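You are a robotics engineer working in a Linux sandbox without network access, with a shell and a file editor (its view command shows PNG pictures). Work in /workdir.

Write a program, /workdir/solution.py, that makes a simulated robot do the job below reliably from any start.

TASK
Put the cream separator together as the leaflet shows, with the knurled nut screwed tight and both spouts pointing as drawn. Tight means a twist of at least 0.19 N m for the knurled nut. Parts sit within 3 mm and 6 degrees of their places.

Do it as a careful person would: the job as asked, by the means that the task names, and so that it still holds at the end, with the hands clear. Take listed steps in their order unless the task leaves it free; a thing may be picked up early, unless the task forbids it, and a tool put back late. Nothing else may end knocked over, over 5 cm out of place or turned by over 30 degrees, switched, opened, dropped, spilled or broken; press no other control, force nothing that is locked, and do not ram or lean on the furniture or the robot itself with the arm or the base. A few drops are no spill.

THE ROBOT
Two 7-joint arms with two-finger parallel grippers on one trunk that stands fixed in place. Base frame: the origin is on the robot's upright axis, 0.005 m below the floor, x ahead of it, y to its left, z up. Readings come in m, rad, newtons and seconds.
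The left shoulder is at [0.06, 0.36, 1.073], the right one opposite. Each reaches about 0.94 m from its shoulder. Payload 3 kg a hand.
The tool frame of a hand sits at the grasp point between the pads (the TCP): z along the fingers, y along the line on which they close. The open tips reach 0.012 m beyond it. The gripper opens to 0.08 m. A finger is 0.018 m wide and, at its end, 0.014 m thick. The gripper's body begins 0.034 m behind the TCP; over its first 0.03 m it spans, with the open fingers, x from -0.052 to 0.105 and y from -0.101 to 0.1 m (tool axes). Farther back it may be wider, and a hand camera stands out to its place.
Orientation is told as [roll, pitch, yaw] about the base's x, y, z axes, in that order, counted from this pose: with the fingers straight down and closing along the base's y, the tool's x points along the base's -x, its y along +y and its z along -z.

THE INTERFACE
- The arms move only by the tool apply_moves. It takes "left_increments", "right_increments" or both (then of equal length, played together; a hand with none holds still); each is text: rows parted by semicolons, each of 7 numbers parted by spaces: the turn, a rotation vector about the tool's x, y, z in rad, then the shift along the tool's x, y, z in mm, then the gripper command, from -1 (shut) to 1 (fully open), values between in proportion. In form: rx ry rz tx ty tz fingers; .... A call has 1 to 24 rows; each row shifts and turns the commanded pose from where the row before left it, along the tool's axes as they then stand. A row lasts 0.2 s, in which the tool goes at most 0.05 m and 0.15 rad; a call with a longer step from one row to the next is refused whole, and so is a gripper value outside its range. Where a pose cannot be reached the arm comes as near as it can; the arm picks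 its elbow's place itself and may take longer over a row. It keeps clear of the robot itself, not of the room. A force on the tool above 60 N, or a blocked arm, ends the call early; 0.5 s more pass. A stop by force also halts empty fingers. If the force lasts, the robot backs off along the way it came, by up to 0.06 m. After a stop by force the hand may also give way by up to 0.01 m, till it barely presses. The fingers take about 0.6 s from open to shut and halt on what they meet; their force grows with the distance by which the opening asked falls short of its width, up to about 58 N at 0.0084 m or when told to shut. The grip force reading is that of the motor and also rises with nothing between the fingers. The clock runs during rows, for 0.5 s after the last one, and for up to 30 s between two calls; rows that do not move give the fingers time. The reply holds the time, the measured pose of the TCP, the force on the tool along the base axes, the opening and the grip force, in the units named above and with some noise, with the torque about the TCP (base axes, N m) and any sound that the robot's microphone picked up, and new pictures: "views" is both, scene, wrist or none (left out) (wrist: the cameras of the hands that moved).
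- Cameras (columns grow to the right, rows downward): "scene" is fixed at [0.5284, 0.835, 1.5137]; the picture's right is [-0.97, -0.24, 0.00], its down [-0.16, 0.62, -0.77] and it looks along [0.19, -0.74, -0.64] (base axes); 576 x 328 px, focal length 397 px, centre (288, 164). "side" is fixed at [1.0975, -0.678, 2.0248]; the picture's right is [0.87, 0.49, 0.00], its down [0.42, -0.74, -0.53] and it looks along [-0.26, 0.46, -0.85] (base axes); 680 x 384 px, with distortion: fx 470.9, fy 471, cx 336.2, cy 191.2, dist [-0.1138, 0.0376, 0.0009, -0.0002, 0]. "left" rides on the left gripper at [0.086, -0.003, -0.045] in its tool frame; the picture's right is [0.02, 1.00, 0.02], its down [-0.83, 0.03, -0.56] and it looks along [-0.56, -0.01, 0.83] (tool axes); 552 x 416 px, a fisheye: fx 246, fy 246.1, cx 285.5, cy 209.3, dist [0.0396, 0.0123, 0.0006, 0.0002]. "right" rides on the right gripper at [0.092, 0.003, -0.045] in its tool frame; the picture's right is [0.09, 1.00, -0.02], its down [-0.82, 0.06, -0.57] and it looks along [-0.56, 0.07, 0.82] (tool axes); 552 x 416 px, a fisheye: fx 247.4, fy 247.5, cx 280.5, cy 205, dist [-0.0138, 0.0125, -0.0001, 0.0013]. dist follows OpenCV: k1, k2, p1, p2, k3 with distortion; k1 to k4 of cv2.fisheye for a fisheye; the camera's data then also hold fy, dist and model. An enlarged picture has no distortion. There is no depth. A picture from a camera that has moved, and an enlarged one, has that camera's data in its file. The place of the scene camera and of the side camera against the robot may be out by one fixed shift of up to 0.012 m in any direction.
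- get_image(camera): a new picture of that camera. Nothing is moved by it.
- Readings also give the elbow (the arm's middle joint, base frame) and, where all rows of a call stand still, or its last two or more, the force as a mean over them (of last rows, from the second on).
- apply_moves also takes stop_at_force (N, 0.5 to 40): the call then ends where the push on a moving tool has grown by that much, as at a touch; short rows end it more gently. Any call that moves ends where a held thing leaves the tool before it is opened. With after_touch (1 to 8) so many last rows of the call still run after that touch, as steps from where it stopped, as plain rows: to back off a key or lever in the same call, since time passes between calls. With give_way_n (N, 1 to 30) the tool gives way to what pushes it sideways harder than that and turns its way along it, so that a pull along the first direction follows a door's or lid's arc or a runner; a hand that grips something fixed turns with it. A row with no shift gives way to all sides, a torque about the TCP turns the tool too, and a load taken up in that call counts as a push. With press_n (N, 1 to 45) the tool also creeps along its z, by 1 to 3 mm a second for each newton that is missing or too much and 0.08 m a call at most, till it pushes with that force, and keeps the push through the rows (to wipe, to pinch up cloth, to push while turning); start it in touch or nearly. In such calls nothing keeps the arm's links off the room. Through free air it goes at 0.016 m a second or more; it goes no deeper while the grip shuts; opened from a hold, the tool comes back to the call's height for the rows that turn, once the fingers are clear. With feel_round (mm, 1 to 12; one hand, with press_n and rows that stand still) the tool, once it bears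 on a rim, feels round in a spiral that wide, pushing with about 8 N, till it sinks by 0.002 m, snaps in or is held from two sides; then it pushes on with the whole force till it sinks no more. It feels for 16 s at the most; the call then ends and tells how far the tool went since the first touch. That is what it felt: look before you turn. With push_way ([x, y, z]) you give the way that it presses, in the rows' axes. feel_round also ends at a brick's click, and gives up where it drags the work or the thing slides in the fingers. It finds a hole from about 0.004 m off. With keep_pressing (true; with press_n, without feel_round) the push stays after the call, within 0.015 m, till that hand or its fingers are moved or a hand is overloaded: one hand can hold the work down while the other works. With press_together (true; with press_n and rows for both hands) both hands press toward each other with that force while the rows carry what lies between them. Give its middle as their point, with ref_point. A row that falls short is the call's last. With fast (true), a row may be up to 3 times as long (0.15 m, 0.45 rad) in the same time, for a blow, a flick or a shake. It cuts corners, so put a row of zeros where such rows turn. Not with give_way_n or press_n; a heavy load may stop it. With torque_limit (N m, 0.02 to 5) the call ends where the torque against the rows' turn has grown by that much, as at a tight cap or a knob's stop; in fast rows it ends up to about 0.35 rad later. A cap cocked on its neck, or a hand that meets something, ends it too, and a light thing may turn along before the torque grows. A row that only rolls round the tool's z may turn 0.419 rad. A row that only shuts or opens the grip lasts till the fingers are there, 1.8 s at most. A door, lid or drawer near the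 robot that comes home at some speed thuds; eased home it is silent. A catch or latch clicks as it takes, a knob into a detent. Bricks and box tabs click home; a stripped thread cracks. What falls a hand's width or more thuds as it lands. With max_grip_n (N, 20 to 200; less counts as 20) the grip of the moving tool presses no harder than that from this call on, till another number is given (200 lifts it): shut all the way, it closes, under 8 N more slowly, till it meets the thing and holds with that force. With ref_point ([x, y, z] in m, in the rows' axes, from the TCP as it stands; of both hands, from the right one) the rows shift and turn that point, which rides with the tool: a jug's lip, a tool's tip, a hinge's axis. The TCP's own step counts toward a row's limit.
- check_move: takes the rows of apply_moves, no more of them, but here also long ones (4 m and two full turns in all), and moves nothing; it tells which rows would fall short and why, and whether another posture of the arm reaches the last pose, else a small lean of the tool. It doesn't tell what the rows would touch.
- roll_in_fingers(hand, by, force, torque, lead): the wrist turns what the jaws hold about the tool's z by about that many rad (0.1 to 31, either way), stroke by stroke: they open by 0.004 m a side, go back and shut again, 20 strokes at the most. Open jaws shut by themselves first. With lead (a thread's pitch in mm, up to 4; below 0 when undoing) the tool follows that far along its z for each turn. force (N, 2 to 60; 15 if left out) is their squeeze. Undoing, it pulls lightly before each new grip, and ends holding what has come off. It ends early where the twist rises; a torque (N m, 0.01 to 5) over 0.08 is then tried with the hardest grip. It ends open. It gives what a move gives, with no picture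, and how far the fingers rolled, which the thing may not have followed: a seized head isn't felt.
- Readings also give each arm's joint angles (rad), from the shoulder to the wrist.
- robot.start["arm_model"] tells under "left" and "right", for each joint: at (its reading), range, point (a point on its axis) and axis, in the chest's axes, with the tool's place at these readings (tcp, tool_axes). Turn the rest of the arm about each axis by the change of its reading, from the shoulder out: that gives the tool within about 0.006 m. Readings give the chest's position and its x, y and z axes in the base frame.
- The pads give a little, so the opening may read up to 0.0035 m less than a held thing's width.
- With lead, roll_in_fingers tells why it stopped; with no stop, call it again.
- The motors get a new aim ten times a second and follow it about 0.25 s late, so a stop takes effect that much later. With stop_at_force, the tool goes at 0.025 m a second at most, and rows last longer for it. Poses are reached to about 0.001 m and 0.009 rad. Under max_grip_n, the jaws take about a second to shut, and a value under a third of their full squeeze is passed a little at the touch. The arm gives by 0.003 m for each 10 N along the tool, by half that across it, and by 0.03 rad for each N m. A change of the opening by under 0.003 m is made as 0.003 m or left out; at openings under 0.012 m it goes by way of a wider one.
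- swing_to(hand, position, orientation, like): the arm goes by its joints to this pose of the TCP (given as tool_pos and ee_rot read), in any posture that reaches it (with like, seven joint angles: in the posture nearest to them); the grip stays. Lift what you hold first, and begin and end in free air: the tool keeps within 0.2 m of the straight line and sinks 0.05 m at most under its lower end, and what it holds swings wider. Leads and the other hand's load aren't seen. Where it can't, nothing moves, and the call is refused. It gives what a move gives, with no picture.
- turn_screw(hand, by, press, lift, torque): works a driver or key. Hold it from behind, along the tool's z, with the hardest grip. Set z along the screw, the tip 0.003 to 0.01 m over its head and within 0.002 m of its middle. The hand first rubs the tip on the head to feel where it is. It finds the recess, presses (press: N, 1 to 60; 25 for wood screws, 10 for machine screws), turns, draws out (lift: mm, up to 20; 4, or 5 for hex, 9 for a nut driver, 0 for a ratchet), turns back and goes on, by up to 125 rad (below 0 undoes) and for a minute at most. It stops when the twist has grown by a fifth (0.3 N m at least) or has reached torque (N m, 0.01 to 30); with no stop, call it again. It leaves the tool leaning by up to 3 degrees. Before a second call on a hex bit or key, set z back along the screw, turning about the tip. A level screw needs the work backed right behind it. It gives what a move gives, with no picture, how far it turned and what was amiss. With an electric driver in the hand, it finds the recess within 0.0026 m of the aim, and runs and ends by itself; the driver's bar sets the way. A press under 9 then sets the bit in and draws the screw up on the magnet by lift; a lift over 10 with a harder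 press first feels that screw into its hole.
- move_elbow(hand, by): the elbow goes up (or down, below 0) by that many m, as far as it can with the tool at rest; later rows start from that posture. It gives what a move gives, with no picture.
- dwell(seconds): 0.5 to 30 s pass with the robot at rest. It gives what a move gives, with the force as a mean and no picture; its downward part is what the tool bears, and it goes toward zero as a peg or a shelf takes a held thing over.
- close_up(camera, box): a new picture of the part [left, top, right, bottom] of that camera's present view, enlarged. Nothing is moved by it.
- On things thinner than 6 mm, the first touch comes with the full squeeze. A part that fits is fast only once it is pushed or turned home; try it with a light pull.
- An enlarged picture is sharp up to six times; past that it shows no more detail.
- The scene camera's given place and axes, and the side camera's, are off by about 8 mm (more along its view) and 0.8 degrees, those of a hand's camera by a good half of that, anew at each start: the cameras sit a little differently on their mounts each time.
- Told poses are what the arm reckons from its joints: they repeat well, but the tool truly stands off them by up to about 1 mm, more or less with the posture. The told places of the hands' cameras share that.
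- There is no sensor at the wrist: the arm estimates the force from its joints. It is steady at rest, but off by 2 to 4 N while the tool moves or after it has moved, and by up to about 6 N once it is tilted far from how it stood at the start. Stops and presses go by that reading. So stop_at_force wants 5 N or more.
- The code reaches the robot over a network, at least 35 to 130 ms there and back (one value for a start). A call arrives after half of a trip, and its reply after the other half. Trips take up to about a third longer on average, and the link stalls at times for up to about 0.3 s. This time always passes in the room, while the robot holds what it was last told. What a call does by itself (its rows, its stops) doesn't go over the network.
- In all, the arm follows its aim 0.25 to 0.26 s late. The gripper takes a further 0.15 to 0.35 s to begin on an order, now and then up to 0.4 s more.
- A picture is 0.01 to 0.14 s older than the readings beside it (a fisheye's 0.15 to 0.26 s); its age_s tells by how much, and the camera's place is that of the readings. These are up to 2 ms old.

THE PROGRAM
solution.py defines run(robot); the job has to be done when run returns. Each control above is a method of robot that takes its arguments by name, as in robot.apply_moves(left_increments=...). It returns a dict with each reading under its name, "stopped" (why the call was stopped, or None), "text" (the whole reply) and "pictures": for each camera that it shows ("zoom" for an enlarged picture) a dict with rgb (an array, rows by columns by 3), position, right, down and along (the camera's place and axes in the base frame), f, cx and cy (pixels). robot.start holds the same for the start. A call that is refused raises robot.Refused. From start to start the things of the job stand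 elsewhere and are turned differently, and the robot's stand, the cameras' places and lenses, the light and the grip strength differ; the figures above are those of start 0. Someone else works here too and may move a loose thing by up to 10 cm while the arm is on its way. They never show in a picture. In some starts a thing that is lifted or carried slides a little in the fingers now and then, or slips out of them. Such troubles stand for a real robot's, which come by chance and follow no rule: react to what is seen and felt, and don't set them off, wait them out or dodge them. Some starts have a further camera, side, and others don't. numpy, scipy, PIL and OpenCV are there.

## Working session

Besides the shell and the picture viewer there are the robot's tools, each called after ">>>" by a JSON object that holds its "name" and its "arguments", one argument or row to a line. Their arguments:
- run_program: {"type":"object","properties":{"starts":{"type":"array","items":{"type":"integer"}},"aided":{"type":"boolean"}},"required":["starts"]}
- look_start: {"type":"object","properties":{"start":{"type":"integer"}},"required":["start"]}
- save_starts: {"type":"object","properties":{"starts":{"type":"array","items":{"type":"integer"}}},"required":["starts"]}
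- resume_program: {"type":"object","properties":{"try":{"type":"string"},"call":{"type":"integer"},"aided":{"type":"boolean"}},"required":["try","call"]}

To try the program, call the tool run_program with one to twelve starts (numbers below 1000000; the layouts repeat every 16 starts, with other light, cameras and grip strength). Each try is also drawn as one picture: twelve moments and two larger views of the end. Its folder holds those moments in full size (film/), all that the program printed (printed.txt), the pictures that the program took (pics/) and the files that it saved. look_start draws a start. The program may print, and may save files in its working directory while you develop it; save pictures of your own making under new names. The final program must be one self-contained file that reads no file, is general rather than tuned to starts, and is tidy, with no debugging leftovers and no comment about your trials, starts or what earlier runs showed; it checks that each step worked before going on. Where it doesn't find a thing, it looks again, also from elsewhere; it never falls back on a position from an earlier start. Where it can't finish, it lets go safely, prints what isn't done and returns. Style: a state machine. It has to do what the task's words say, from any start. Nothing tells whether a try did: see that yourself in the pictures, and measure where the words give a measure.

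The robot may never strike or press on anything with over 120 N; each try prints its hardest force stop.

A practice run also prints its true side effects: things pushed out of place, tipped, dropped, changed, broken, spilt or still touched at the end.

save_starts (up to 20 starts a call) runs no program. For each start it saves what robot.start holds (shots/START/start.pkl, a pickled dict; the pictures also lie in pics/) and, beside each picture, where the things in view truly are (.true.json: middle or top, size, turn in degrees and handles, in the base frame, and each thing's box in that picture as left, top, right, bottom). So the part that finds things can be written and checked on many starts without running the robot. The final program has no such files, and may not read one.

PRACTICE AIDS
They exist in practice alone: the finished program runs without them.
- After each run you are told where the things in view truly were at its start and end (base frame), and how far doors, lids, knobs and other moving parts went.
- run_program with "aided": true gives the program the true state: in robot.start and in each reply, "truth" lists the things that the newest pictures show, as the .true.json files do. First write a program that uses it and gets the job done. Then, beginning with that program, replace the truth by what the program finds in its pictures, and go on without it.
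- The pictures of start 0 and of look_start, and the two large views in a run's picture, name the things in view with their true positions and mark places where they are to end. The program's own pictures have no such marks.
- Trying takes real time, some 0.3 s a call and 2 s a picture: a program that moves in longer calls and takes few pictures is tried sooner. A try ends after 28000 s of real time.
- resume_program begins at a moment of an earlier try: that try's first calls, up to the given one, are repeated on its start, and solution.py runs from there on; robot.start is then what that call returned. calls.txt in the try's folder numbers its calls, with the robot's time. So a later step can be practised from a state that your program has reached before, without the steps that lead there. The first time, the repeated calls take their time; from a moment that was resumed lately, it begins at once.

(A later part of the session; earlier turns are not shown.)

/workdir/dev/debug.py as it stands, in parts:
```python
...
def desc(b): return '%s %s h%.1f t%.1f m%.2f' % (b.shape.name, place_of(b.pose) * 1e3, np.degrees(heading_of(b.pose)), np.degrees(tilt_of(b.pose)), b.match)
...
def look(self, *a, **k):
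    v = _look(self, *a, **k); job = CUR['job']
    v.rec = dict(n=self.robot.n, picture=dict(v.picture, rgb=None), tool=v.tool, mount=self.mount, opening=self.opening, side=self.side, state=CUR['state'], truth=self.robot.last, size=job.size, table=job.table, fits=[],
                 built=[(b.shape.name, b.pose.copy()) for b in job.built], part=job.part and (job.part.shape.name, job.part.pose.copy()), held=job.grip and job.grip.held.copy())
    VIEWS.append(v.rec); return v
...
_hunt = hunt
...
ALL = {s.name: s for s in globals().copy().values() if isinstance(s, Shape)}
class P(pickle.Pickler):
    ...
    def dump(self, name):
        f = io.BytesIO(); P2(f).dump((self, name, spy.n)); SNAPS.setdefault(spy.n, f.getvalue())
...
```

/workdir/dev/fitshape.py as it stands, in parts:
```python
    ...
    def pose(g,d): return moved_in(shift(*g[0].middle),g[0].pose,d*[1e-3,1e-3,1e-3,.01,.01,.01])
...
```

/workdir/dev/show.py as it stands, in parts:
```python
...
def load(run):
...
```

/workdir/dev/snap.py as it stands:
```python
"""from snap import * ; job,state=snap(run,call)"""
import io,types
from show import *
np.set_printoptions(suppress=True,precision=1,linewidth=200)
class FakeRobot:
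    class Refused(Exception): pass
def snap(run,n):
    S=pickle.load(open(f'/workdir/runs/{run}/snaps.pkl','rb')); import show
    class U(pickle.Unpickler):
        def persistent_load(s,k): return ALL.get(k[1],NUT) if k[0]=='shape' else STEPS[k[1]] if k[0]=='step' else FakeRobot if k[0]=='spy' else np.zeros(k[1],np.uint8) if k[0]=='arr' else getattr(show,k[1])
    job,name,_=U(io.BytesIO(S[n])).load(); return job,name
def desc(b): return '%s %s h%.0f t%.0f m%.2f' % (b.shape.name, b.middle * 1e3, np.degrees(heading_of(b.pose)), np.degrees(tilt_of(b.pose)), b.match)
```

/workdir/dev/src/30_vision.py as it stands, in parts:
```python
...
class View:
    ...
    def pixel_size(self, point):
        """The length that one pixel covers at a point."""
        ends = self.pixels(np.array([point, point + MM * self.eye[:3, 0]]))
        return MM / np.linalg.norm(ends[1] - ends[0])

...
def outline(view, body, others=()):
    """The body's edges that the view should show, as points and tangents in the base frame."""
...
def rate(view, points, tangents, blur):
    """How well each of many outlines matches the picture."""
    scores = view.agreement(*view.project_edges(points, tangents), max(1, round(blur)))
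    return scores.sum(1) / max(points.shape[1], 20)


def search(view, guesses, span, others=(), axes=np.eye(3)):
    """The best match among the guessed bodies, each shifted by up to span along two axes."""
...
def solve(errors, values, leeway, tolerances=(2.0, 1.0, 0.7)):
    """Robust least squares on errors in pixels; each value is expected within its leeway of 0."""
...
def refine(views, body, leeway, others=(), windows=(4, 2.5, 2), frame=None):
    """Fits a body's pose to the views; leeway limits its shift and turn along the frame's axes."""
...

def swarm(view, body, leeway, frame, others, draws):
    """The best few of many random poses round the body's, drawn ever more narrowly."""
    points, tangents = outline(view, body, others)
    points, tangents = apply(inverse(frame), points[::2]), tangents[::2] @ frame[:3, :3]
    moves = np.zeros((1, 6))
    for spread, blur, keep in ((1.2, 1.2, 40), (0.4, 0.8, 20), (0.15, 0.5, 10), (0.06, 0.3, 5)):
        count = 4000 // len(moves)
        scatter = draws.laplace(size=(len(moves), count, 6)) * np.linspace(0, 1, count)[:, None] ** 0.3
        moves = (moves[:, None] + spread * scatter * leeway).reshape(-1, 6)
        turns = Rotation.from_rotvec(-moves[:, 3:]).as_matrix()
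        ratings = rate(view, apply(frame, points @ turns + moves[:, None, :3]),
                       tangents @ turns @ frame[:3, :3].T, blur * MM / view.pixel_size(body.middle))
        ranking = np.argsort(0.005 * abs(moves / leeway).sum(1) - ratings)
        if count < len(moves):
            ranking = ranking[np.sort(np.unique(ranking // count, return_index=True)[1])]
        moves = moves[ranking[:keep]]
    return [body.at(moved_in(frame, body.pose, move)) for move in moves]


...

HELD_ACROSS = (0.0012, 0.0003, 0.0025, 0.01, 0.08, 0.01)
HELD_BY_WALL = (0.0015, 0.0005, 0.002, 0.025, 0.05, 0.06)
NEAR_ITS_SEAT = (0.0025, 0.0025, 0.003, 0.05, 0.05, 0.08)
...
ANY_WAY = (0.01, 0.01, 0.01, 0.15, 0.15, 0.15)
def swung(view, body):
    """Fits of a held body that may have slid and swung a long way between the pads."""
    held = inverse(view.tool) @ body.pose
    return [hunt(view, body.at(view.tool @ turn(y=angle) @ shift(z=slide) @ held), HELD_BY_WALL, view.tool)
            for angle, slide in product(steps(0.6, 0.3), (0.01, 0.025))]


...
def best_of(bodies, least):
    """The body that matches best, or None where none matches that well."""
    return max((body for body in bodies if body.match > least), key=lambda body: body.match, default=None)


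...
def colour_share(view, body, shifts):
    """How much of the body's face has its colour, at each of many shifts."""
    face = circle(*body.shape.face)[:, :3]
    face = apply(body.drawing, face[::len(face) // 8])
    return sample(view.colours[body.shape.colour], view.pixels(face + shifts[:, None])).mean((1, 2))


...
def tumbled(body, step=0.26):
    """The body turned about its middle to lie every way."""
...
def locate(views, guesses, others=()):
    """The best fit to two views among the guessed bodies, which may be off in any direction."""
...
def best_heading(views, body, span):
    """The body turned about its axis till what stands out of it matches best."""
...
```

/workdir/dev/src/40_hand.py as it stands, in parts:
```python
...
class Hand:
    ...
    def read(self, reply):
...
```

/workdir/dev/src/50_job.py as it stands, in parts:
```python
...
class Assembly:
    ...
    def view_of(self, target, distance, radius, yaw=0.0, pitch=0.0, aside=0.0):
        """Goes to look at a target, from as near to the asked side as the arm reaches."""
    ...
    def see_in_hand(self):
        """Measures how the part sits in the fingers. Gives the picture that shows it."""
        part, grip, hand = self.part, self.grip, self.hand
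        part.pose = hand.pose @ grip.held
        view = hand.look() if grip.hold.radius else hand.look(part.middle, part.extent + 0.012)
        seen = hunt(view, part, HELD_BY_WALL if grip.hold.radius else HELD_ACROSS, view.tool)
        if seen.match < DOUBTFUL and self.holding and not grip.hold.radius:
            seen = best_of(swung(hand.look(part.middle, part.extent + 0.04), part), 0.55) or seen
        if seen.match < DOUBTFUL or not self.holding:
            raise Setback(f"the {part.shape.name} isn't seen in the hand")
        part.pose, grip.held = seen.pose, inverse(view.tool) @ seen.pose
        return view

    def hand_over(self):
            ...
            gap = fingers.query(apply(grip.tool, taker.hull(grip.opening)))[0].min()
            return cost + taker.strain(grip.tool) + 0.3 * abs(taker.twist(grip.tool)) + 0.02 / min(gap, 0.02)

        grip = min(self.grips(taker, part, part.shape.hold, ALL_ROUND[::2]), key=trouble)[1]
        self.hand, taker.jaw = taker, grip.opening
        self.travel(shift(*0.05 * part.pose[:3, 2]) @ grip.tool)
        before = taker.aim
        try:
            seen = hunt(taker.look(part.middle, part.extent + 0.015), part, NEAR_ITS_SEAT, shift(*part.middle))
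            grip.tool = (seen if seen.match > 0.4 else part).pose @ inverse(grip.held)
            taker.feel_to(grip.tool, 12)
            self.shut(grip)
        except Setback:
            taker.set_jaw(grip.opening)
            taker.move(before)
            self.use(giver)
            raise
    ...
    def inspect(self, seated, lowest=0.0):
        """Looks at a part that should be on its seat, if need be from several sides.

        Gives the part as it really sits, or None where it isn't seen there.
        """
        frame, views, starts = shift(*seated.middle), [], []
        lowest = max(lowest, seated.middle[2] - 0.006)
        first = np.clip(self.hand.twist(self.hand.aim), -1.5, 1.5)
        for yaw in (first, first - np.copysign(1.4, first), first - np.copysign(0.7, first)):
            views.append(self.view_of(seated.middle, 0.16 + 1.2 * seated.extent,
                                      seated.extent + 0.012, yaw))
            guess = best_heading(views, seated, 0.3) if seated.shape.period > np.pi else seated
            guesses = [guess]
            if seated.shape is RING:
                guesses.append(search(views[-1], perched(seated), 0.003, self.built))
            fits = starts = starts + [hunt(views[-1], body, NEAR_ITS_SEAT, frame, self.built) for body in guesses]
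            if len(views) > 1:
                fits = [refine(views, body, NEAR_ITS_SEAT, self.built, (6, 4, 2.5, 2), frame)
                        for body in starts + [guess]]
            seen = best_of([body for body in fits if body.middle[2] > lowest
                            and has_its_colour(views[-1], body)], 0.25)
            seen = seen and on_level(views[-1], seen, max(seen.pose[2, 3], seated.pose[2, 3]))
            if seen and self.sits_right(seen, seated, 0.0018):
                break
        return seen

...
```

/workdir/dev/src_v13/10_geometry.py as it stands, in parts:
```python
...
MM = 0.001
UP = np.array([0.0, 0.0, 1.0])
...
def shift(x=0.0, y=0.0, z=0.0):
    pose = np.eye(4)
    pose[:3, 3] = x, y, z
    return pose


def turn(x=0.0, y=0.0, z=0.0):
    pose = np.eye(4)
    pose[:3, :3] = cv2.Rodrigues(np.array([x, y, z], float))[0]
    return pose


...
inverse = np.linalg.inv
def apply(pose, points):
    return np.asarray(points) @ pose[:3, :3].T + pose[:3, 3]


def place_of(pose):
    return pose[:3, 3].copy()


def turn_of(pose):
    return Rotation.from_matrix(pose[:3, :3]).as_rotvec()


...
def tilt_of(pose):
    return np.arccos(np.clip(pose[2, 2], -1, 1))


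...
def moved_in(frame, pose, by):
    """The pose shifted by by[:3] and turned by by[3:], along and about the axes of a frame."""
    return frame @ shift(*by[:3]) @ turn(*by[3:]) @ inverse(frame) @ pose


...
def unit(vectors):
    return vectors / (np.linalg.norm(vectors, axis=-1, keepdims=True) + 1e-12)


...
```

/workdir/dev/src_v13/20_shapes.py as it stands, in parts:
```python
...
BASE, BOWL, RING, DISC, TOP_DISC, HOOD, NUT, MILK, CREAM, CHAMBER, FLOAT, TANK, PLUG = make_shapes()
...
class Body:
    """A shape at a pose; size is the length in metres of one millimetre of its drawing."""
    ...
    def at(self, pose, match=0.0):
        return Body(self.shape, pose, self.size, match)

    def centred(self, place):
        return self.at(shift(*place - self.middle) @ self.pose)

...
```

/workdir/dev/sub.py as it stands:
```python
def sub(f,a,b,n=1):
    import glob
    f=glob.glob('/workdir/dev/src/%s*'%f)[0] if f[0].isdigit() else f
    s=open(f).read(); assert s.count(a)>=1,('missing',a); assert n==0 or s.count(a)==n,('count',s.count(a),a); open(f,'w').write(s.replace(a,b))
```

View /workdir/dev/a.png

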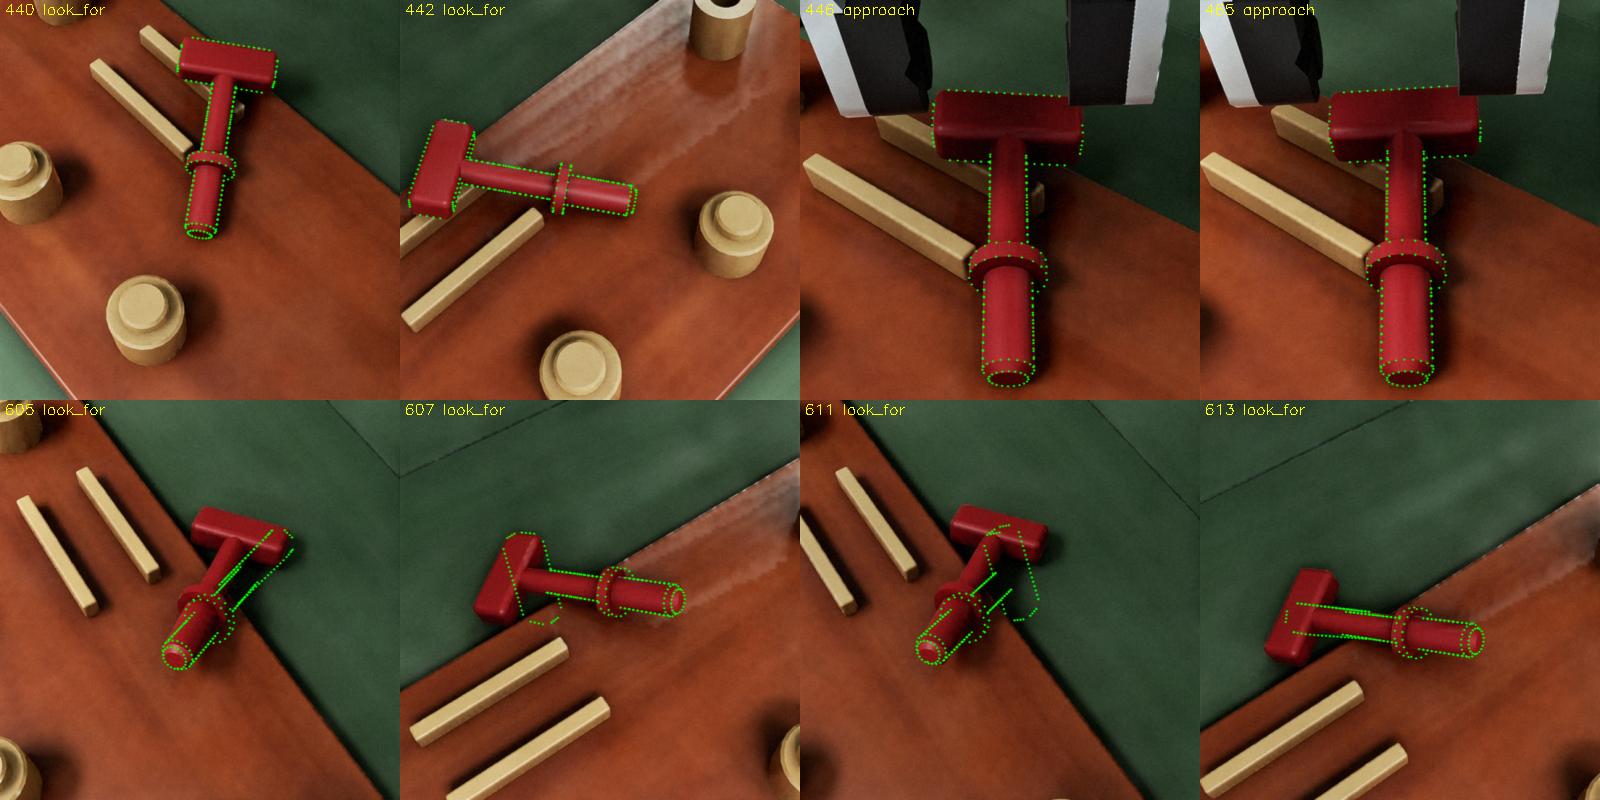

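```bash
cd /workdir/dev && cat debug.py | head -120 | cut -c1-220; sed -n 55,100p src/30_vision.py
```

```text
# ======================= development layer =======================
import pickle, time, traceback
np.set_printoptions(suppress=True, precision=1, linewidth=200)
LOG = []; JOINTS = []
def log(*a): LOG.append(' '.join(str(x) for x in a))
class Spy:
    def __init__(s, robot): s.r = robot; s.start = robot.start; s.Refused = robot.Refused; s.n = 0; s.truth = list(robot.start.get('truth') or []); s.last = []; s.clock = 0
    def __getattr__(s, name):
        def call(**kw):
            s.n += 1
            r = getattr(s.r, name)(**kw)
            s.clock = r.get('clock', s.clock)
            if 'left_joint angles' in r: JOINTS.append([s.n, *r['left_joint angles'], *r['right_joint angles'], *r['left_tool_pos'], *r['right_tool_pos']])
            if r.get('pictures'): s.last = r.get('truth') or []
            extra = [l for l in r['text'].split('\n') if not l.startswith(('clock', 'left_', 'right_', 'chest', 'left joints', 'right joints')) and 'of its own' not in l and 'stops so far' not in l and l.strip()]
            side = kw.get('hand') or ('left' if 'left_increments' in kw else 'right' if 'right_increments' in kw else None)
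            opts = {k: v for k, v in kw.items() if 'increments' not in k}
            if side and (extra or opts or VERBOSE):
                log('      #%d %s' % (s.n, name if name != 'apply_moves' else ''), opts, np.array(r[side + '_tool_pos']) * 1e3, 'F', r[side + '_wrist_force'], 'Tz', r[side + '_torque'][2], 'o', r[side + '_opening'], r[si
                    ' | '.join(extra).replace('the force on the tool changed by as much as was asked; the commanded pose now lies on the row\'s line, as far along as the tool got', 'touch'))
            elif extra and name == 'dwell': log('      #%d dwell' % s.n, extra)
            return r
        return call
def desc(b): return '%s %s h%.1f t%.1f m%.2f' % (b.shape.name, place_of(b.pose) * 1e3, np.degrees(heading_of(b.pose)), np.degrees(tilt_of(b.pose)), b.match)
def true(spy, b):
    c = [t for t in spy.last if t['name'] == b.shape.name]
    if not c: return ''
    t = min(c, key=lambda t: np.linalg.norm(np.array(t['centre']) - b.middle)); C = np.array(t['centre'])
    if 'spout' in t['name']: C = C - 33.8 * b.size * np.array([np.cos(np.radians(t['yaw'])), np.sin(np.radians(t['yaw'])), b.pose[2, 0]])
    return 'TRUE-seen %s yaw %s tilt %s z %s' % ((C - b.middle) * 1e3, t.get('yaw'), t.get('tilt'), t.get('foot_top_z', t.get('top_z')))
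VIEWS = []; SNAPS = {}; CUR = {}
_look = Hand.look
def look(self, *a, **k):
    v = _look(self, *a, **k); job = CUR['job']
    v.rec = dict(n=self.robot.n, picture=dict(v.picture, rgb=None), tool=v.tool, mount=self.mount, opening=self.opening, side=self.side, state=CUR['state'], truth=self.robot.last, size=job.size, table=job.table, fits=[],
                 built=[(b.shape.name, b.pose.copy()) for b in job.built], part=job.part and (job.part.shape.name, job.part.pose.copy()), held=job.grip and job.grip.held.copy())
    VIEWS.append(v.rec); return v
Hand.look = look
_refine = refine
def refine(views, body, leeway, others=(), *a, **k):
    b = _refine(views, body, leeway, others, *a, **k)
    for v in views:
        if hasattr(v, 'rec'): v.rec['fits'].append((b.shape.name, b.pose.copy(), b.size, b.match, [(o.shape.name, o.pose.copy()) for o in others]))
    if not CUR.get('quiet') and CUR['state'] not in ('survey', 'find_base', 'look_for', 'measure_base') and (CUR['state'] != 'read_leaflet' or a and len(a[0]) == 4): log('    fit#%d' % CUR['job'].robot.n, len(views), des
    return b
_hunt = hunt
def hunt(view, body, leeway, frame, others=()):
    CUR['quiet'] = 1; b = _hunt(view, body, leeway, frame, others); CUR['quiet'] = 0
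    view.rec['fits'][-6:] = [(b.shape.name, b.pose.copy(), b.size, b.match, [(o.shape.name, o.pose.copy()) for o in others])]
    log('    fit#%d' % CUR['job'].robot.n, 1, desc(b), true(CUR['job'].robot, b)); return b
_locate = locate
def locate(views, guesses, others=()):
    CUR['quiet'] = 1; b = _locate(views, guesses, others); CUR['quiet'] = 0
    for v in views: v.rec['fits'] = [(b.shape.name, b.pose.copy(), b.size, b.match, [])]
    log('    locate#%d' % CUR['job'].robot.n, len(guesses), 'first %.2f' % guesses[0].match, desc(b), true(CUR['job'].robot, b)); return b
_cal = calibrate
def calibrate(sightings, mount, base):
    m, b, e = _cal(sightings, mount, base)
    log('    cal', place_of(inverse(mount) @ m) * 1e3, turn_of(inverse(mount) @ m) * 1e3, place_of(b.pose) * 1e3, 's %.4f err %.2f' % (b.size * 1e3, e), np.array([100 * x.match for _, x in sightings], int)); return m, b,
ALL = {s.name: s for s in globals().copy().values() if isinstance(s, Shape)}
class P(pickle.Pickler):
    def persistent_id(s, o):
        if isinstance(o, Shape): return ('shape', o.name)
        if isinstance(o, Step): return ('step', STEPS.index(o))
        if isinstance(o, Spy): return ('spy', 0)
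        if isinstance(o, np.ndarray) and o.size > 50000: return ('arr', o.shape)
def run(robot):
    import io, base64
    spy = Spy(robot); t0 = time.time()
    if RESUME:
        class U(pickle.Unpickler):
            def persistent_load(s, k): return ALL[k[1]] if k[0] == 'shape' else STEPS[k[1]] if k[0] == 'step' else spy if k[0] == 'spy' else np.zeros(k[1], np.uint8) if k[0] == 'arr' else globals()[k[1]]
        job, name, spy.n = U(io.BytesIO(base64.b64decode(RESUME))).load()
    else:
        job = Assembly(spy); name = None
        T = {t['name']: t for t in spy.truth}
        if 'drying board' in T: log('true scale %.3f table %.3f' % (T['drying board']['size'][0] / .3, T['drying board']['foot_top_z'][0]))
    CUR['job'] = job; CUR['name'] = name
    adv = Assembly.advance
    class P2(P):
        def persistent_id(s, o): return ('cls', o.__name__) if isinstance(o, type) and globals().get(o.__name__) is o else P.persistent_id(s, o)
    def dump(self, name):
        f = io.BytesIO(); P2(f).dump((self, name, spy.n)); SNAPS.setdefault(spy.n, f.getvalue())
    CUR['dump'] = dump
    def advance(self, state):
        CUR['state'] = state.__name__
        if SKIP and state.__name__ == 'choose': self.todo = [s for s in self.todo if s.shape not in eval(SKIP)]
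        dump(self, state.__name__)
        if STOP and eval(STOP, globals(), dict(job=self, state=state.__name__, done=len(STEPS) - len(self.todo))): return None
        open('log.txt', 'w').write('\n'.join(LOG) + '\n'); import resource
        log('@%d t%.0f r%.0f/%dMB %s %s %s' % (spy.n, spy.clock, time.time() - t0, resource.getrusage(0).ru_maxrss / 1e3, state.__name__, self.todo[0].shape.name if self.todo else '', self.hand.side))
        nxt = adv(self, state)
        if state.__name__ == 'read_leaflet': log('    drawn', np.degrees(list(self.drawn.values())))
        if state.__name__ == 'look_for' and self.part: log('    ', desc(self.part), true(spy, self.part))
        if state.__name__ == 'survey':
            spy.last, keep = spy.truth, spy.last
            for b in self.loose: log('    ', desc(b), true(spy, b))
        if state.__name__ == 'find_base' and self.built: log('    ', desc(self.built[0]), self.size)
        if state.__name__ == 'measure_base': log('    heading %.1f' % np.degrees(self.heading))
        if state.__name__ == 'choose' and self.grip and self.todo and self.part and nxt == self.approach:
            g = self.grip; l, y = lean_and_yaw(g.tool)
            log('    grip', self.part.shape.name, g.hand.side, 'yaw %.0f lean %.2f reach %.3f room %.3f' % (np.degrees(y), np.linalg.norm(l), g.hand.spare_reach(g.tool), g.hand.room(g.tool, g.opening, self.obstacles(self
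        if state.__name__ == 'take': CUR['held'] = self.grip.held.copy()
        if state.__name__ == 'line_up' and 'held' in CUR:
            log('    in hand: shift', (place_of(self.grip.held) - place_of(CUR['held'])) * 1e3, 'turn', np.degrees(turn_of(self.grip.held @ inverse(CUR['held']))))
        return nxt
    Assembly.advance = advance
    import builtins
    globals()['print'] = lambda *a, **k: (log('PRINT', *a), builtins.print(*a, **k))
    try:
        if 'experiment' in globals(): CUR['state'] = 'exp'; experiment(job, spy)
        elif name:
            state = getattr(job, name)
            while state: state = job.advance(state)
        else: job.run()
    except Exception: log(traceback.format_exc()); builtins.print(traceback.format_exc()[-700:])
    builtins.print('done %d, real %.0f s' % (len(STEPS) - len(job.todo), time.time() - t0))
    open('log.txt', 'w').write('\n'.join(LOG) + '\n'); pickle.dump(VIEWS, open('views.pkl', 'wb')); pickle.dump(SNAPS, open('snaps.pkl', 'wb')); pickle.dump(JOINTS, open('joints.pkl', 'wb'))
    @cached_property
    def edge_map(self):
        """Thinned edges, as the cosine and sine of twice their normal's angle."""
        across, down = self.gradient
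        xx, xy, yy = (across ** 2).sum(2), (across * down).sum(2), (down ** 2).sum(2)
        spread = np.hypot(xx - yy, 2 * xy) + 1e-9
        strength = np.sqrt((xx + yy + spread) / 2)
        angle = np.arctan2(2 * xy, xx - yy) / 2
        here = np.dstack(np.indices(strength.shape)[::-1])
        normal = np.dstack([np.cos(angle), np.sin(angle)])
        ridge = ((strength >= sample(strength, here + normal)[..., 0])
                 & (strength > sample(strength, here - normal)[..., 0]))
        weight = ridge * strength ** 4 / (strength ** 4 + self.grain ** 4) / spread
        return np.dstack([weight * (xx - yy), weight * 2 * xy]).astype(np.float32)

    @cached_property
    def tones(self):
        return np.log(cv2.GaussianBlur(self.picture["rgb"].astype(np.float32), (0, 0), 1.0) + 6)

    @cached_property
    def colours(self):
        red, green, blue = self.tones.transpose(2, 0, 1)
        masks = {"red": red - green > 0.45,
                 "blue": (blue - red > 0.4) & (blue - green > 0.15),
                 "yellow": (green - blue > 0.4) & (abs(red - green - 0.28) < 0.33)}
        plain = ~(masks["red"] | masks["blue"] | masks["yellow"])
        greenness = green - (red + blue) / 2
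        table = np.quantile(np.append(greenness[plain], 0), 0.8)
        masks["grey"] = plain & (greenness < table - 0.08)
        return {name: mask.astype(np.float32) for name, mask in masks.items()}

    def pixels(self, points):
        return lens_pixels(self.picture, apply(inverse(self.eye), points))

    def pixel_size(self, point):
        """The length that one pixel covers at a point."""
        ends = self.pixels(np.array([point, point + MM * self.eye[:3, 0]]))
        return MM / np.linalg.norm(ends[1] - ends[0])

    def shows(self, points):
        """Which points lie in the picture and aren't behind the gripper."""
        pixels = self.pixels(points)
        seen = ((pixels > 3) & (pixels < np.array(self.picture["rgb"].shape[1::-1]) - 4)).all(1)
        eye = place_of(inverse(self.tool) @ self.eye)
        rays = apply(inverse(self.tool), points) - eye + 1e-9
        for low, high in self.gripper:
```

```bash
cd /workdir/dev && cat > ih1.py <<'EOF'
from snap import *
import glob,os,collections
out=[]; loc=[]
for d in sorted(glob.glob('/workdir/runs/0[5-9]*')):
    run=os.path.basename(d)
    if int(run[:3])<56 or not os.path.exists(d+'/views.pkl'): continue
    try: V=load(run)
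    except Exception as e: continue
    for i,r in enumerate(V):
        if 'file' not in r or not r['fits']: continue
        if r['state'] in('line_up','hand_over') and r['part'] and r['fits'][-1][0]==r['part'][0]: out.append((run,r))
        if r['state'] in ('look_for','survey') and len(r['fits'])<=2 and i and V[i-1]['fits'] and 'file' in V[i-1] and np.allclose(V[i-1]['fits'][0][1],r['fits'][0][1]): loc.append((run,V[i-1],r))
pickle.dump(out,open('/tmp/ih.pkl','wb')); pickle.dump(loc,open('/tmp/loc.pkl','wb'))
print(len(out),len(loc))
S=collections.defaultdict(list)
for run,r in out:
    f=r['fits'][-1]; b=Body(ALL[f[0]],f[1],f[2],f[3])
    if b.shape.colour=='grey': c=1
    else: c=colour_share(view_of(r),b,np.zeros((1,3)))[0]
    mv=np.linalg.norm(b.middle-b.at(r['part'][1]).middle)*1e3; tn=np.degrees(np.linalg.norm(np.cross(b.pose[:3,2],r['part'][1][:3,2])))
    S[f[0]].append((c,f[3]))
    if c<0.5 or mv>5 or tn>12: print(run,r['n'],r['state'],f[0],'col %.2f m %.2f moved %.1f turned %.0f'%(c,f[3],mv,tn))
np.set_printoptions(precision=2)
for k,v in S.items(): v=np.array(v); print(k,len(v),np.quantile(v[:,0],[0,.05,.5]),np.quantile(v[:,1],[0,.05,.5]))
EOF
python3 ih1.py
```

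```text
614 894
056_start50 481 line_up tap plug col 0.00 m 0.68 moved 0.5 turned 0
056_start52 280 line_up top disc col 0.44 m 0.76 moved 0.5 turned 0
056_start52 474 line_up tap plug col 0.20 m 0.75 moved 0.9 turned 0
056_start54 414 line_up tap plug col 0.00 m 0.76 moved 0.6 turned 0
059_start57 266 line_up top disc col 0.11 m 0.86 moved 1.3 turned 0
059_start57 456 line_up tap plug col 0.00 m 0.66 moved 0.7 turned 1
059_start59 412 line_up tap plug col 0.00 m 0.75 moved 0.5 turned 0
059_start60 272 line_up knurled nut col 0.00 m 0.59 moved 1.1 turned 1
059_start63 385 line_up tap plug col 0.00 m 0.75 moved 0.5 turned 0
059_start64 238 line_up top disc col 0.22 m 0.82 moved 1.5 turned 0
059_start64 280 line_up knurled nut col 0.29 m 0.61 moved 0.9 turned 0
059_start65 262 line_up top disc col 0.00 m 0.80 moved 0.6 turned 1
059_start65 461 line_up tap plug col 0.00 m 0.70 moved 0.5 turned 0
059_start66 484 line_up tap plug col 0.00 m 0.72 moved 0.6 turned 1
063_start61 489 line_up tap plug col 0.00 m 0.76 moved 1.3 turned 0
065_start69 236 line_up top disc col 0.33 m 0.80 moved 0.3 turned 0
065_start69 281 line_up knurled nut col 0.30 m 0.68 moved 0.7 turned 0
065_start70 489 line_up tap plug col 0.00 m 0.70 moved 1.3 turned 0
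065_start72 429 line_up tap plug col 0.00 m 0.74 moved 0.6 turned 0
065_start73 467 line_up tap plug col 0.00 m 0.74 moved 0.5 turned 1
065_start75 432 line_up tap plug col 0.00 m 0.76 moved 0.8 turned 0
072_start79 413 line_up tap plug col 0.00 m 0.72 moved 0.8 turned 1
072_start80 462 line_up tap plug col 0.00 m 0.70 moved 2.8 turned 1
072_start81 395 line_up tap plug col 0.00 m 0.74 moved 1.6 turned 0
072_start83 268 line_up knurled nut col 0.00 m 0.59 moved 1.1 turned 1
086_start84 84 line_up bowl bottom col 1.00 m 0.28 moved 18.1 turned 23
086_start84 87 line_up bowl bottom col 1.00 m 0.24 moved 18.0 turned 23
086_start84 90 line_up bowl bottom col 1.00 m 0.28 moved 18.5 turned 22
086_start86 251 line_up top disc col 0.11 m 0.82 moved 0.5 turned 0
086_start86 509 line_up tap plug col 0.00 m 0.68 moved 1.4 turned 0
086_start87 226 line_up top disc col 0.22 m 0.85 moved 0.9 turned 0
086_start89 415 line_up tap plug col 0.00 m 0.72 moved 0.7 turned 1
086_start91 225 line_up top disc col 0.11 m 0.79 moved 0.9 turned 0
086_start91 493 line_up tap plug col 0.00 m 0.69 moved 0.8 turned 0
093_start92 226 line_up top disc col 0.44 m 0.84 moved 0.6 turned 0
093_start95 408 line_up tap plug col 0.00 m 0.74 moved 0.8 turned 0
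093_start96 667 hand_over tap plug col 1.00 m 0.25 moved 9.1 turned 9
093_start97 227 line_up top disc col 0.00 m 0.81 moved 0.6 turned 0
093_start97 438 line_up tap plug col 0.00 m 0.69 moved 1.9 turned 1
093_start98 450 line_up tap plug col 0.00 m 0.74 moved 1.5 turned 0
094_start100 406 line_up tap plug col 0.00 m 0.69 moved 0.5 turned 0
094_start104 230 line_up top disc col 0.16 m 0.87 moved 0.5 turned 0
094_start104 438 line_up tap plug col 0.00 m 0.66 moved 1.0 turned 0
094_start107 409 line_up tap plug col 0.00 m 0.75 moved 0.4 turned 0
095_start105 248 line_up top disc col 0.33 m 0.78 moved 0.7 turned 0
095_start105 296 line_up knurled nut col 0.00 m 0.63 moved 14.4 turned 17
095_start105 313 line_up knurled nut col 0.00 m 0.39 moved 2.5 turned 2
095_start105 330 line_up knurled nut col 0.00 m 0.42 moved 13.7 turned 8
095_start105 339 line_up knurled nut col 0.00 m 0.59 moved 2.2 turned 0
095_start105 356 line_up knurled nut col 0.00 m 0.52 moved 1.0 turned 0
095_start105 365 line_up knurled nut col 0.00 m 0.52 moved 0.9 turned 1
095_start105 383 line_up knurled nut col 0.00 m 0.52 moved 5.4 turned 0
095_start105 401 line_up knurled nut col 0.00 m 0.64 moved 2.2 turned 1
bowl bottom 79 [1. 1. 1.] [0.24 0.67 0.75]
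cone disc 237 [1. 1. 1.] [0.61 0.75 0.81]
top disc 58 [0.   0.11 0.89] [0.73 0.78 0.82]
bowl hood 58 [1. 1. 1.] [0.67 0.76 0.83]
knurled nut 64 [0. 0. 1.] [0.39 0.51 0.58]
float 56 [1. 1. 1.] [0.38 0.46 0.59]
tap plug 60 [0.   0.   0.97] [0.25 0.53 0.72]
float chamber 2 [1. 1. 1.] [0.66 0.66 0.72]
```

```bash
cd /workdir/dev && python3 - <<'EOF'
from sub import sub
import re
s=open('src/30_vision.py').read()
a=s.index('def swarm('); b=s.index('HELD_ACROSS =')
s=s[:a]+'''def swarm(views, body, leeway, frame, others, draws):
    """The best few of many random poses round the body's, drawn ever more narrowly."""
    outlines = [outline(view, body, others) for view in views]
    moves = np.zeros((1, 6))
    for spread, blur, keep in ((1.2, 1.2, 40), (0.4, 0.8, 20), (0.15, 0.5, 10), (0.06, 0.3, 5)):
        count = 4000 // len(moves)
        scatter = draws.laplace(size=(len(moves), count, 6)) * np.linspace(0, 1, count)[:, None] ** 0.3
        moves = (moves[:, None] + spread * scatter * leeway).reshape(-1, 6)
        turns = Rotation.from_rotvec(-moves[:, 3:]).as_matrix()
        ratings = [rate(view, apply(frame, apply(inverse(frame), points[::2]) @ turns + moves[:, None, :3]),
                        tangents[::2] @ frame[:3, :3] @ turns @ frame[:3, :3].T,
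                        blur * MM / view.pixel_size(body.middle))
                   for view, (points, tangents) in zip(views, outlines)]
        ranking = np.argsort(0.005 * abs(moves / leeway).sum(1) - np.mean(ratings, 0))
        if count < len(moves):
            ranking = ranking[np.sort(np.unique(ranking // count, return_index=True)[1])]
        moves = moves[ranking[:keep]]
    return [body.at(moved_in(frame, body.pose, move)) for move in moves]


def edge_on(view, body):
    """Whether the nut's face is seen as a mere line, which any straight edge would match."""
    sight = unit(place_of(view.eye) - apply(body.drawing, UP * body.shape.height))
    return body.shape is NUT and abs(sight @ body.pose[:3, 2]) < 0.05


def hunt(views, body, leeway, frame, others=()):
    """Finds a body that may be shifted and turned any way, by about leeway in the frame."""
    def merit(fit):
        move = inverse(frame) @ fit.pose @ inverse(body.pose) @ frame
        strayed = abs(np.r_[place_of(move), turn_of(move)] / leeway).sum()
        return fit.match - 0.01 * strayed - all(edge_on(view, fit) for view in views)

    draws, best = np.random.default_rng(0), body
    for widening in (1, 2, 1):
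        guesses = [best] + swarm(views, best, np.multiply(leeway, widening), frame, others, draws)
        best = max((refine(views, guess, leeway, others, (3, 2), frame) for guess in guesses), key=merit)
        if best.match > 0.7:
            break
    return best


'''+s[b:]
open('src/30_vision.py','w').write(s)
sub('30','''    return [hunt(view, body.at(view.tool @ turn(y=angle) @ shift(z=slide) @ held), HELD_BY_WALL, view.tool)''','''    return [hunt([view], body.at(view.tool @ turn(y=angle) @ shift(z=slide) @ held), HELD_BY_WALL, view.tool)''')
sub('50','''        seen = hunt(view, part, HELD_BY_WALL''','''        seen = hunt([view], part, HELD_BY_WALL''')
sub('50','''            seen = hunt(taker.look(part.middle, part.extent + 0.015), part, NEAR_ITS_SEAT, shift(*part.middle))''','''            seen = hunt([taker.look(part.middle, part.extent + 0.015)], part, NEAR_ITS_SEAT, shift(*part.middle))''')
sub('50','''[hunt(views[-1], body, NEAR_ITS_SEAT, frame, self.built) for body in guesses]''','''[hunt(views[-1:], body, NEAR_ITS_SEAT, frame, self.built) for body in guesses]''')
d=open('debug.py').read()
d=d.replace('''def hunt(view, body, leeway, frame, others=()):
    CUR['quiet'] = 1; b = _hunt(view, body, leeway, frame, others); CUR['quiet'] = 0
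''','''def hunt(views, body, leeway, frame, others=()):
    if CUR.get('quiet'): return _hunt(views, body, leeway, frame, others)
    view = views[-1]; CUR['quiet'] = 1; b = _hunt(views, body, leeway, frame, others); CUR['quiet'] = 0
''')
open('debug.py','w').write(d)
EOF
grep -n "hunt(\|swarm(" src/*.py | cut -c1-140
cat > lc1.py <<'EOF'
from snap import *
import time,sys
loc=pickle.load(open('/tmp/loc.pkl','rb'))
def target(vs):
    A=np.zeros((3,3));b=np.zeros(3)
    for v in vs:
        p=v.picture; h,w=p['rgb'].shape[:2]
        d=v.eye[:3,:3]@unit(np.array([(w/2-p['cx'])/p['f'],(h/2-p['cy'])/p['f'],1])); M=np.eye(3)-np.outer(d,d); A+=M; b+=M@v.eye[:3,3]
    return np.linalg.solve(A,b)
T=[]
true100=np.array([.691,-.291,.747])
for run,r1,r2 in loc:
    f=r2['fits'][0]
    if r2['state']!='look_for': continue
    b=Body(ALL[f[0]],f[1],f[2],f[3])
    special=run=='095_start100' and r2['n']>480
    if not special and (f[3]<0.45 or tilt_of(b.pose)<0.3): continue
    vs=[view_of(r1),view_of(r2)]; t=target(vs)
    if special and np.linalg.norm(t-true100)>0.03: continue
    T.append((run,r1,r2,t,b)); print(run,r2['n'],desc(b),t*1e3)
pickle.dump([(a,b,c,t) for a,b,c,t,_ in T],open('/tmp/loc2.pkl','wb'))
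EOF
python3 lc1.py
```

```text
src/30_vision.py:230:def swarm(views, body, leeway, frame, others, draws):
src/30_vision.py:256:def hunt(views, body, leeway, frame, others=()):
src/30_vision.py:265:        guesses = [best] + swarm(views, best, np.multiply(leeway, widening), frame, others, draws)
src/30_vision.py:285:    return [hunt([view], body.at(view.tool @ turn(y=angle) @ shift(z=slide) @ held), HELD_BY_WALL, view.tool)
src/50_job.py:645:        seen = hunt([view], part, HELD_BY_WALL if grip.hold.radius else HELD_ACROSS, view.tool)
src/50_job.py:674:            seen = hunt([taker.look(part.middle, part.extent + 0.015)], part, NEAR_ITS_SEAT, shift(*part.middle))
src/50_job.py:836:            fits = starts = starts + [hunt(views[-1:], body, NEAR_ITS_SEAT, frame, self.built) for body in guesses]
056_start51 429 tap plug [ 694.2 -360.4  757. ] h177 t87 m0.61 [ 680.5 -353.7  765.2]
059_start65 252 top disc [ 688.8 -109.8  785.2] h138 t31 m0.77 [ 687.3 -115.9  766.9]
065_start74 350 float chamber [911.4  23.6 758.5] h-0 t180 m0.67 [939.9  25.4 752.8]
065_start74 485 float chamber [ 713.9 -324.   730.8] h-85 t122 m0.53 [ 699.7 -292.6  753.6]
066_start74 372 float chamber [911.4  23.2 758.6] h-2 t180 m0.65 [892.   10.1 753.6]
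066_start74 423 float chamber [911.4  23.2 758.5] h3 t180 m0.64 [891.5  12.5 753. ]
066_start74 443 float chamber [911.6  23.1 758.3] h-3 t180 m0.67 [890.7   7.4 752.4]
066_start74 466 float chamber [911.6  23.1 758.2] h-0 t180 m0.67 [893.2   9.1 752.3]
066_start74 513 float chamber [911.7  22.9 758.2] h5 t180 m0.64 [894.1   8.9 752. ]
066_start74 531 float chamber [911.5  23.  758.3] h-2 t180 m0.65 [892.6   9.1 752.9]
066_start74 551 float chamber [911.4  22.9 758.7] h0 t180 m0.66 [887.8   9.6 755.3]
066_start74 601 float chamber [1165.7 -309.6  733. ] h-84 t149 m0.48 [1173.3 -307.2  732.4]
066_start74 609 float chamber [912.   22.9 758.3] h6 t180 m0.62 [893.1   8.5 753.6]
066_start74 632 float chamber [911.4  22.9 758.5] h-0 t180 m0.67 [720.5  98.  932.4]
066_start74 656 float chamber [911.2  23.2 758.7] h0 t180 m0.66 [898.3   6.2 745.2]
066_start74 698 float chamber [911.4  23.1 758.8] h-0 t180 m0.64 [892.    8.7 753.4]
067_start74 382 float chamber [847.4  48.4 758.5] h2 t180 m0.67 [868.6  38.3 752. ]
067_start74 437 float chamber [832.1  56.5 758.7] h1 t180 m0.70 [851.6  46.8 752.6]
072_start80 191 cone disc [ 701.5 -293.4  757.4] h84 t58 m0.48 [ 673.4 -289.2  761.7]
072_start80 199 cone disc [ 619.1 -345.4  775. ] h112 t37 m0.73 [ 614.  -352.4  763.1]
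081_start61 184 rubber ring [984.1 -60.8 737.5] h84 t33 m0.68 [980.3 -46.6 764.4]
081_start61 250 rubber ring [995.3 -64.6 728.9] h84 t34 m0.66 [974.6 -49.9 767.5]
081_start61 437 rubber ring [965.2 -59.1 748.2] h83 t29 m0.48 [978.9 -47.1 764.9]
081_start61 504 rubber ring [989.3 -67.6 732.7] h84 t35 m0.60 [975.6 -48.2 767.1]
081_start61 619 rubber ring [958.1 -31.5 755.3] h83 t28 m0.47 [977.9 -47.8 765.2]
086_start84 554 tap plug [ 642.1 -339.2  748.3] h-115 t93 m0.61 [ 616.5 -341.   749.6]
093_start92 283 knurled nut [ 666.8 -318.3  758.6] h54 t19 m0.54 [ 662.8 -315.8  766.5]
095_start100 442 tap plug [ 655.  -270.7  752. ] h128 t82 m0.55 [ 632.9 -284.9  748.8]
095_start100 461 tap plug [ 654.3 -269.7  751.8] h127 t82 m0.51 [ 652.9 -316.3  747.1]
095_start100 597 tap plug [ 686.9 -289.7  739.4] h77 t121 m0.26 [ 682.9 -312.   749.2]
095_start100 607 tap plug [ 688.5 -289.1  740.9] h-18 t117 m0.30 [ 679.5 -286.7  748.1]
095_start100 613 tap plug [ 687.1 -289.6  739.8] h78 t121 m0.29 [ 691.3 -297.2  748.6]
095_start100 681 tap plug [ 687.5 -288.1  741.6] h85 t117 m0.29 [ 681.5 -289.1  750. ]
095_start100 751 tap plug [ 683.8 -284.8  752.2] h122 t122 m0.26 [ 679.3 -309.3  749.1]
095_start100 761 tap plug [ 677.4 -244.4  734.5] h176 t89 m0.31 [ 679.8 -287.6  749.8]
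095_start100 917 tap plug [ 681.8 -282.5  740.9] h126 t120 m0.29 [ 683.3 -311.5  749.2]
095_start100 927 tap plug [ 689.1 -245.   737.7] h-178 t91 m0.26 [ 682.4 -287.6  749.1]
095_start100 993 tap plug [ 689.3 -282.   742. ] h123 t105 m0.30 [ 682.6 -309.8  748.5]
095_start100 1003 tap plug [ 689.1 -286.5  747.3] h122 t106 m0.32 [ 679.5 -286.3  747.3]
095_start100 1009 tap plug [ 682.7 -282.2  741.2] h128 t118 m0.32 [ 692.7 -297.7  749. ]
095_start100 1086 tap plug [ 721.2 -263.6  724.8] h127 t28 m0.32 [ 682.2 -288.5  749.4]
095_start100 1248 tap plug [ 683.2 -286.2  739.7] h-10 t119 m0.29 [ 683.  -312.1  748.5]
095_start100 1258 tap plug [ 683.1 -286.9  738.8] h-5 t121 m0.33 [ 680.5 -285.8  748.3]
095_start100 1264 tap plug [ 690.5 -287.6  742.2] h122 t103 m0.30 [ 691.9 -298.5  748.7]
095_start100 1338 tap plug [ 683.7 -286.6  739.1] h-8 t119 m0.30 [ 679.5 -288.5  749. ]
095_start100 1410 tap plug [ 688.6 -287.2  744.7] h-55 t104 m0.39 [ 680.2 -288.1  749.1]
095_start100 1587 tap plug [ 689.4 -292.7  746.6] h131 t105 m0.57 [ 680.7 -287.   748.3]
```

```bash
cd /workdir/dev && cat > lc2.py <<'EOF'
from snap import *
import time,sys
T=pickle.load(open('/tmp/loc2.pkl','rb'))
T=[t for i,t in enumerate(T) if not (t[0]=='066_start74' and t[2]['n']>372) and t[0] not in('081_start61',)]
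LOOSE=(0.003,0.003,0.003,0.1,0.1,0.1)
def locate2(views, guesses, others=(), keep=6):
    fits = []
    for first, second in (views, views[::-1]):
        found = []
        for guess in guesses:
            body = search(first, [guess], 0.025, axes=first.eye[:3, :3])
            sight = unit(body.middle - place_of(first.eye))
            axes = np.stack([sight, 0.2 * np.cross(sight, second.eye[:3, 2]), sight], 1)
            both = search(second, [body], 0.035, others, axes)
            found.append(both.at(both.pose, body.match + both.match))
        for body in sorted(found, key=lambda body: -body.match)[:keep]:
            if body.shape.period > np.pi:
                body = best_heading(views, body, np.pi)
            fits.append(refine(views, body, ANY_WAY, others, (20, 12, 8, 5, 3, 2)))
    return fits
for run,r1,r2,t in T[int(sys.argv[1])::2]:
    f=r2['fits'][0]; vs=[view_of(r1),view_of(r2)]
    g=tumbled(Body(ALL[f[0]],shift(),f[2]).centred(t))
    t0=time.time(); a=locate(vs,g); t1=time.time()
    a2=hunt(vs,a,LOOSE,shift(*a.middle)); t2=time.time()
    F=locate2(vs,g); b=best_of(F,-1); t3=time.time()
    c=hunt(vs,b,LOOSE,shift(*b.middle))
    print(run,r2['n'],f[0],'old %.2f +hunt %.2f | joint %.2f +hunt %.2f'%(a.match,a2.match,b.match,c.match),desc(c)[len(f[0]):],'%.0f %.0f %.0f'%(t1-t0,t2-t1,t3-t2),flush=True)
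EOF
export OMP_NUM_THREADS=1 OPENBLAS_NUM_THREADS=1; (python3 lc2.py 0 > /tmp/o0 &  python3 lc2.py 1 > /tmp/o1; wait); sort /tmp/o0 /tmp/o1
```

```text
056_start51 429 tap plug old 0.61 +hunt 0.60 | joint 0.60 +hunt 0.60  [ 694.2 -360.4  757. ] h177 t87 m0.60 12 2 15
059_start65 252 top disc old 0.77 +hunt 0.77 | joint 0.77 +hunt 0.77  [ 688.8 -109.8  785.2] h139 t31 m0.77 6 1 11
065_start74 350 float chamber old 0.67 +hunt 0.67 | joint 0.67 +hunt 0.67  [911.4  23.6 758.5] h-2 t180 m0.67 12 3 23
065_start74 485 float chamber old 0.52 +hunt 0.54 | joint 0.54 +hunt 0.55  [ 714.8 -324.7  729.4] h-84 t122 m0.55 12 3 22
066_start74 372 float chamber old 0.65 +hunt 0.66 | joint 0.65 +hunt 0.67  [911.4  23.2 758.6] h-3 t180 m0.67 12 3 22
067_start74 382 float chamber old 0.67 +hunt 0.67 | joint 0.66 +hunt 0.67  [847.4  48.4 758.4] h2 t180 m0.67 12 3 23
067_start74 437 float chamber old 0.65 +hunt 0.65 | joint 0.65 +hunt 0.65  [832.1  56.5 758.7] h1 t180 m0.65 12 3 22
072_start80 191 cone disc old 0.49 +hunt 0.52 | joint 0.45 +hunt 0.48  [ 685.7 -286.7  744.9] h82 t63 m0.48 5 1 10
072_start80 199 cone disc old 0.42 +hunt 0.74 | joint 0.73 +hunt 0.74  [ 619.1 -345.5  775. ] h114 t37 m0.74 6 0 10
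086_start84 554 tap plug old 0.61 +hunt 0.61 | joint 0.61 +hunt 0.61  [ 642.1 -339.1  748.5] h-116 t93 m0.61 12 2 15
093_start92 283 knurled nut old 0.54 +hunt 0.54 | joint 0.53 +hunt 0.54  [ 666.8 -318.3  758.7] h55 t19 m0.54 2 1 4
095_start100 1003 tap plug old 0.32 +hunt 0.60 | joint 0.36 +hunt 0.36  [ 722.2 -259.3  723.2] h-53 t32 m0.36 12 2 15
095_start100 1009 tap plug old 0.32 +hunt 0.60 | joint 0.35 +hunt 0.60  [ 687.3 -284.2  747.6] h126 t106 m0.60 12 2 15
095_start100 1086 tap plug old 0.32 +hunt 0.33 | joint 0.34 +hunt 0.37  [ 724.4 -261.4  717.4] h-53 t28 m0.37 12 1 15
095_start100 1248 tap plug old 0.29 +hunt 0.42 | joint 0.41 +hunt 0.60  [ 688.6 -288.3  747.4] h127 t105 m0.60 12 2 15
095_start100 1258 tap plug old 0.33 +hunt 0.65 | joint 0.38 +hunt 0.65  [ 688.5 -288.3  747.1] h127 t105 m0.65 12 2 15
095_start100 1264 tap plug old 0.31 +hunt 0.61 | joint 0.38 +hunt 0.61  [ 688.5 -288.4  747.3] h127 t105 m0.61 13 2 15
095_start100 1338 tap plug old 0.31 +hunt 0.43 | joint 0.29 +hunt 0.63  [ 688.5 -288.3  746.9] h127 t105 m0.63 13 2 15
095_start100 1410 tap plug old 0.28 +hunt 0.42 | joint 0.37 +hunt 0.60  [ 688.4 -288.1  747.1] h127 t105 m0.60 12 2 15
095_start100 1587 tap plug old 0.57 +hunt 0.57 | joint 0.57 +hunt 0.57  [ 689.4 -292.7  746.6] h131 t105 m0.57 12 2 14
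095_start100 442 tap plug old 0.41 +hunt 0.55 | joint 0.41 +hunt 0.55  [ 655.  -270.7  752.1] h128 t82 m0.55 12 2 15
095_start100 461 tap plug old 0.31 +hunt 0.36 | joint 0.27 +hunt 0.48  [ 654.2 -269.6  752.1] h128 t81 m0.48 12 1 15
095_start100 597 tap plug old 0.26 +hunt 0.26 | joint 0.33 +hunt 0.58  [ 687.4 -284.4  747.7] h126 t106 m0.58 12 2 15
095_start100 607 tap plug old 0.30 +hunt 0.32 | joint 0.56 +hunt 0.56  [ 687.4 -284.4  747.8] h126 t106 m0.56 12 2 15
095_start100 613 tap plug old 0.29 +hunt 0.29 | joint 0.29 +hunt 0.61  [ 687.5 -284.4  747.9] h126 t106 m0.61 13 2 15
095_start100 681 tap plug old 0.29 +hunt 0.42 | joint 0.60 +hunt 0.61  [ 687.2 -284.4  748.2] h126 t106 m0.61 12 2 15
095_start100 751 tap plug old 0.33 +hunt 0.62 | joint 0.62 +hunt 0.62  [ 687.2 -284.3  748. ] h126 t106 m0.62 12 2 15
095_start100 761 tap plug old 0.31 +hunt 0.30 | joint 0.61 +hunt 0.61  [ 687.2 -284.4  747.8] h126 t106 m0.61 12 2 15
095_start100 917 tap plug old 0.29 +hunt 0.64 | joint 0.64 +hunt 0.64  [ 687.1 -284.6  748.3] h126 t106 m0.64 12 2 14
095_start100 927 tap plug old 0.27 +hunt 0.46 | joint 0.65 +hunt 0.65  [ 687.  -284.5  748.4] h126 t106 m0.65 12 2 15
095_start100 993 tap plug old 0.29 +hunt 0.60 | joint 0.33 +hunt 0.60  [ 687.4 -284.4  747.8] h126 t106 m0.60 13 2 15
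```

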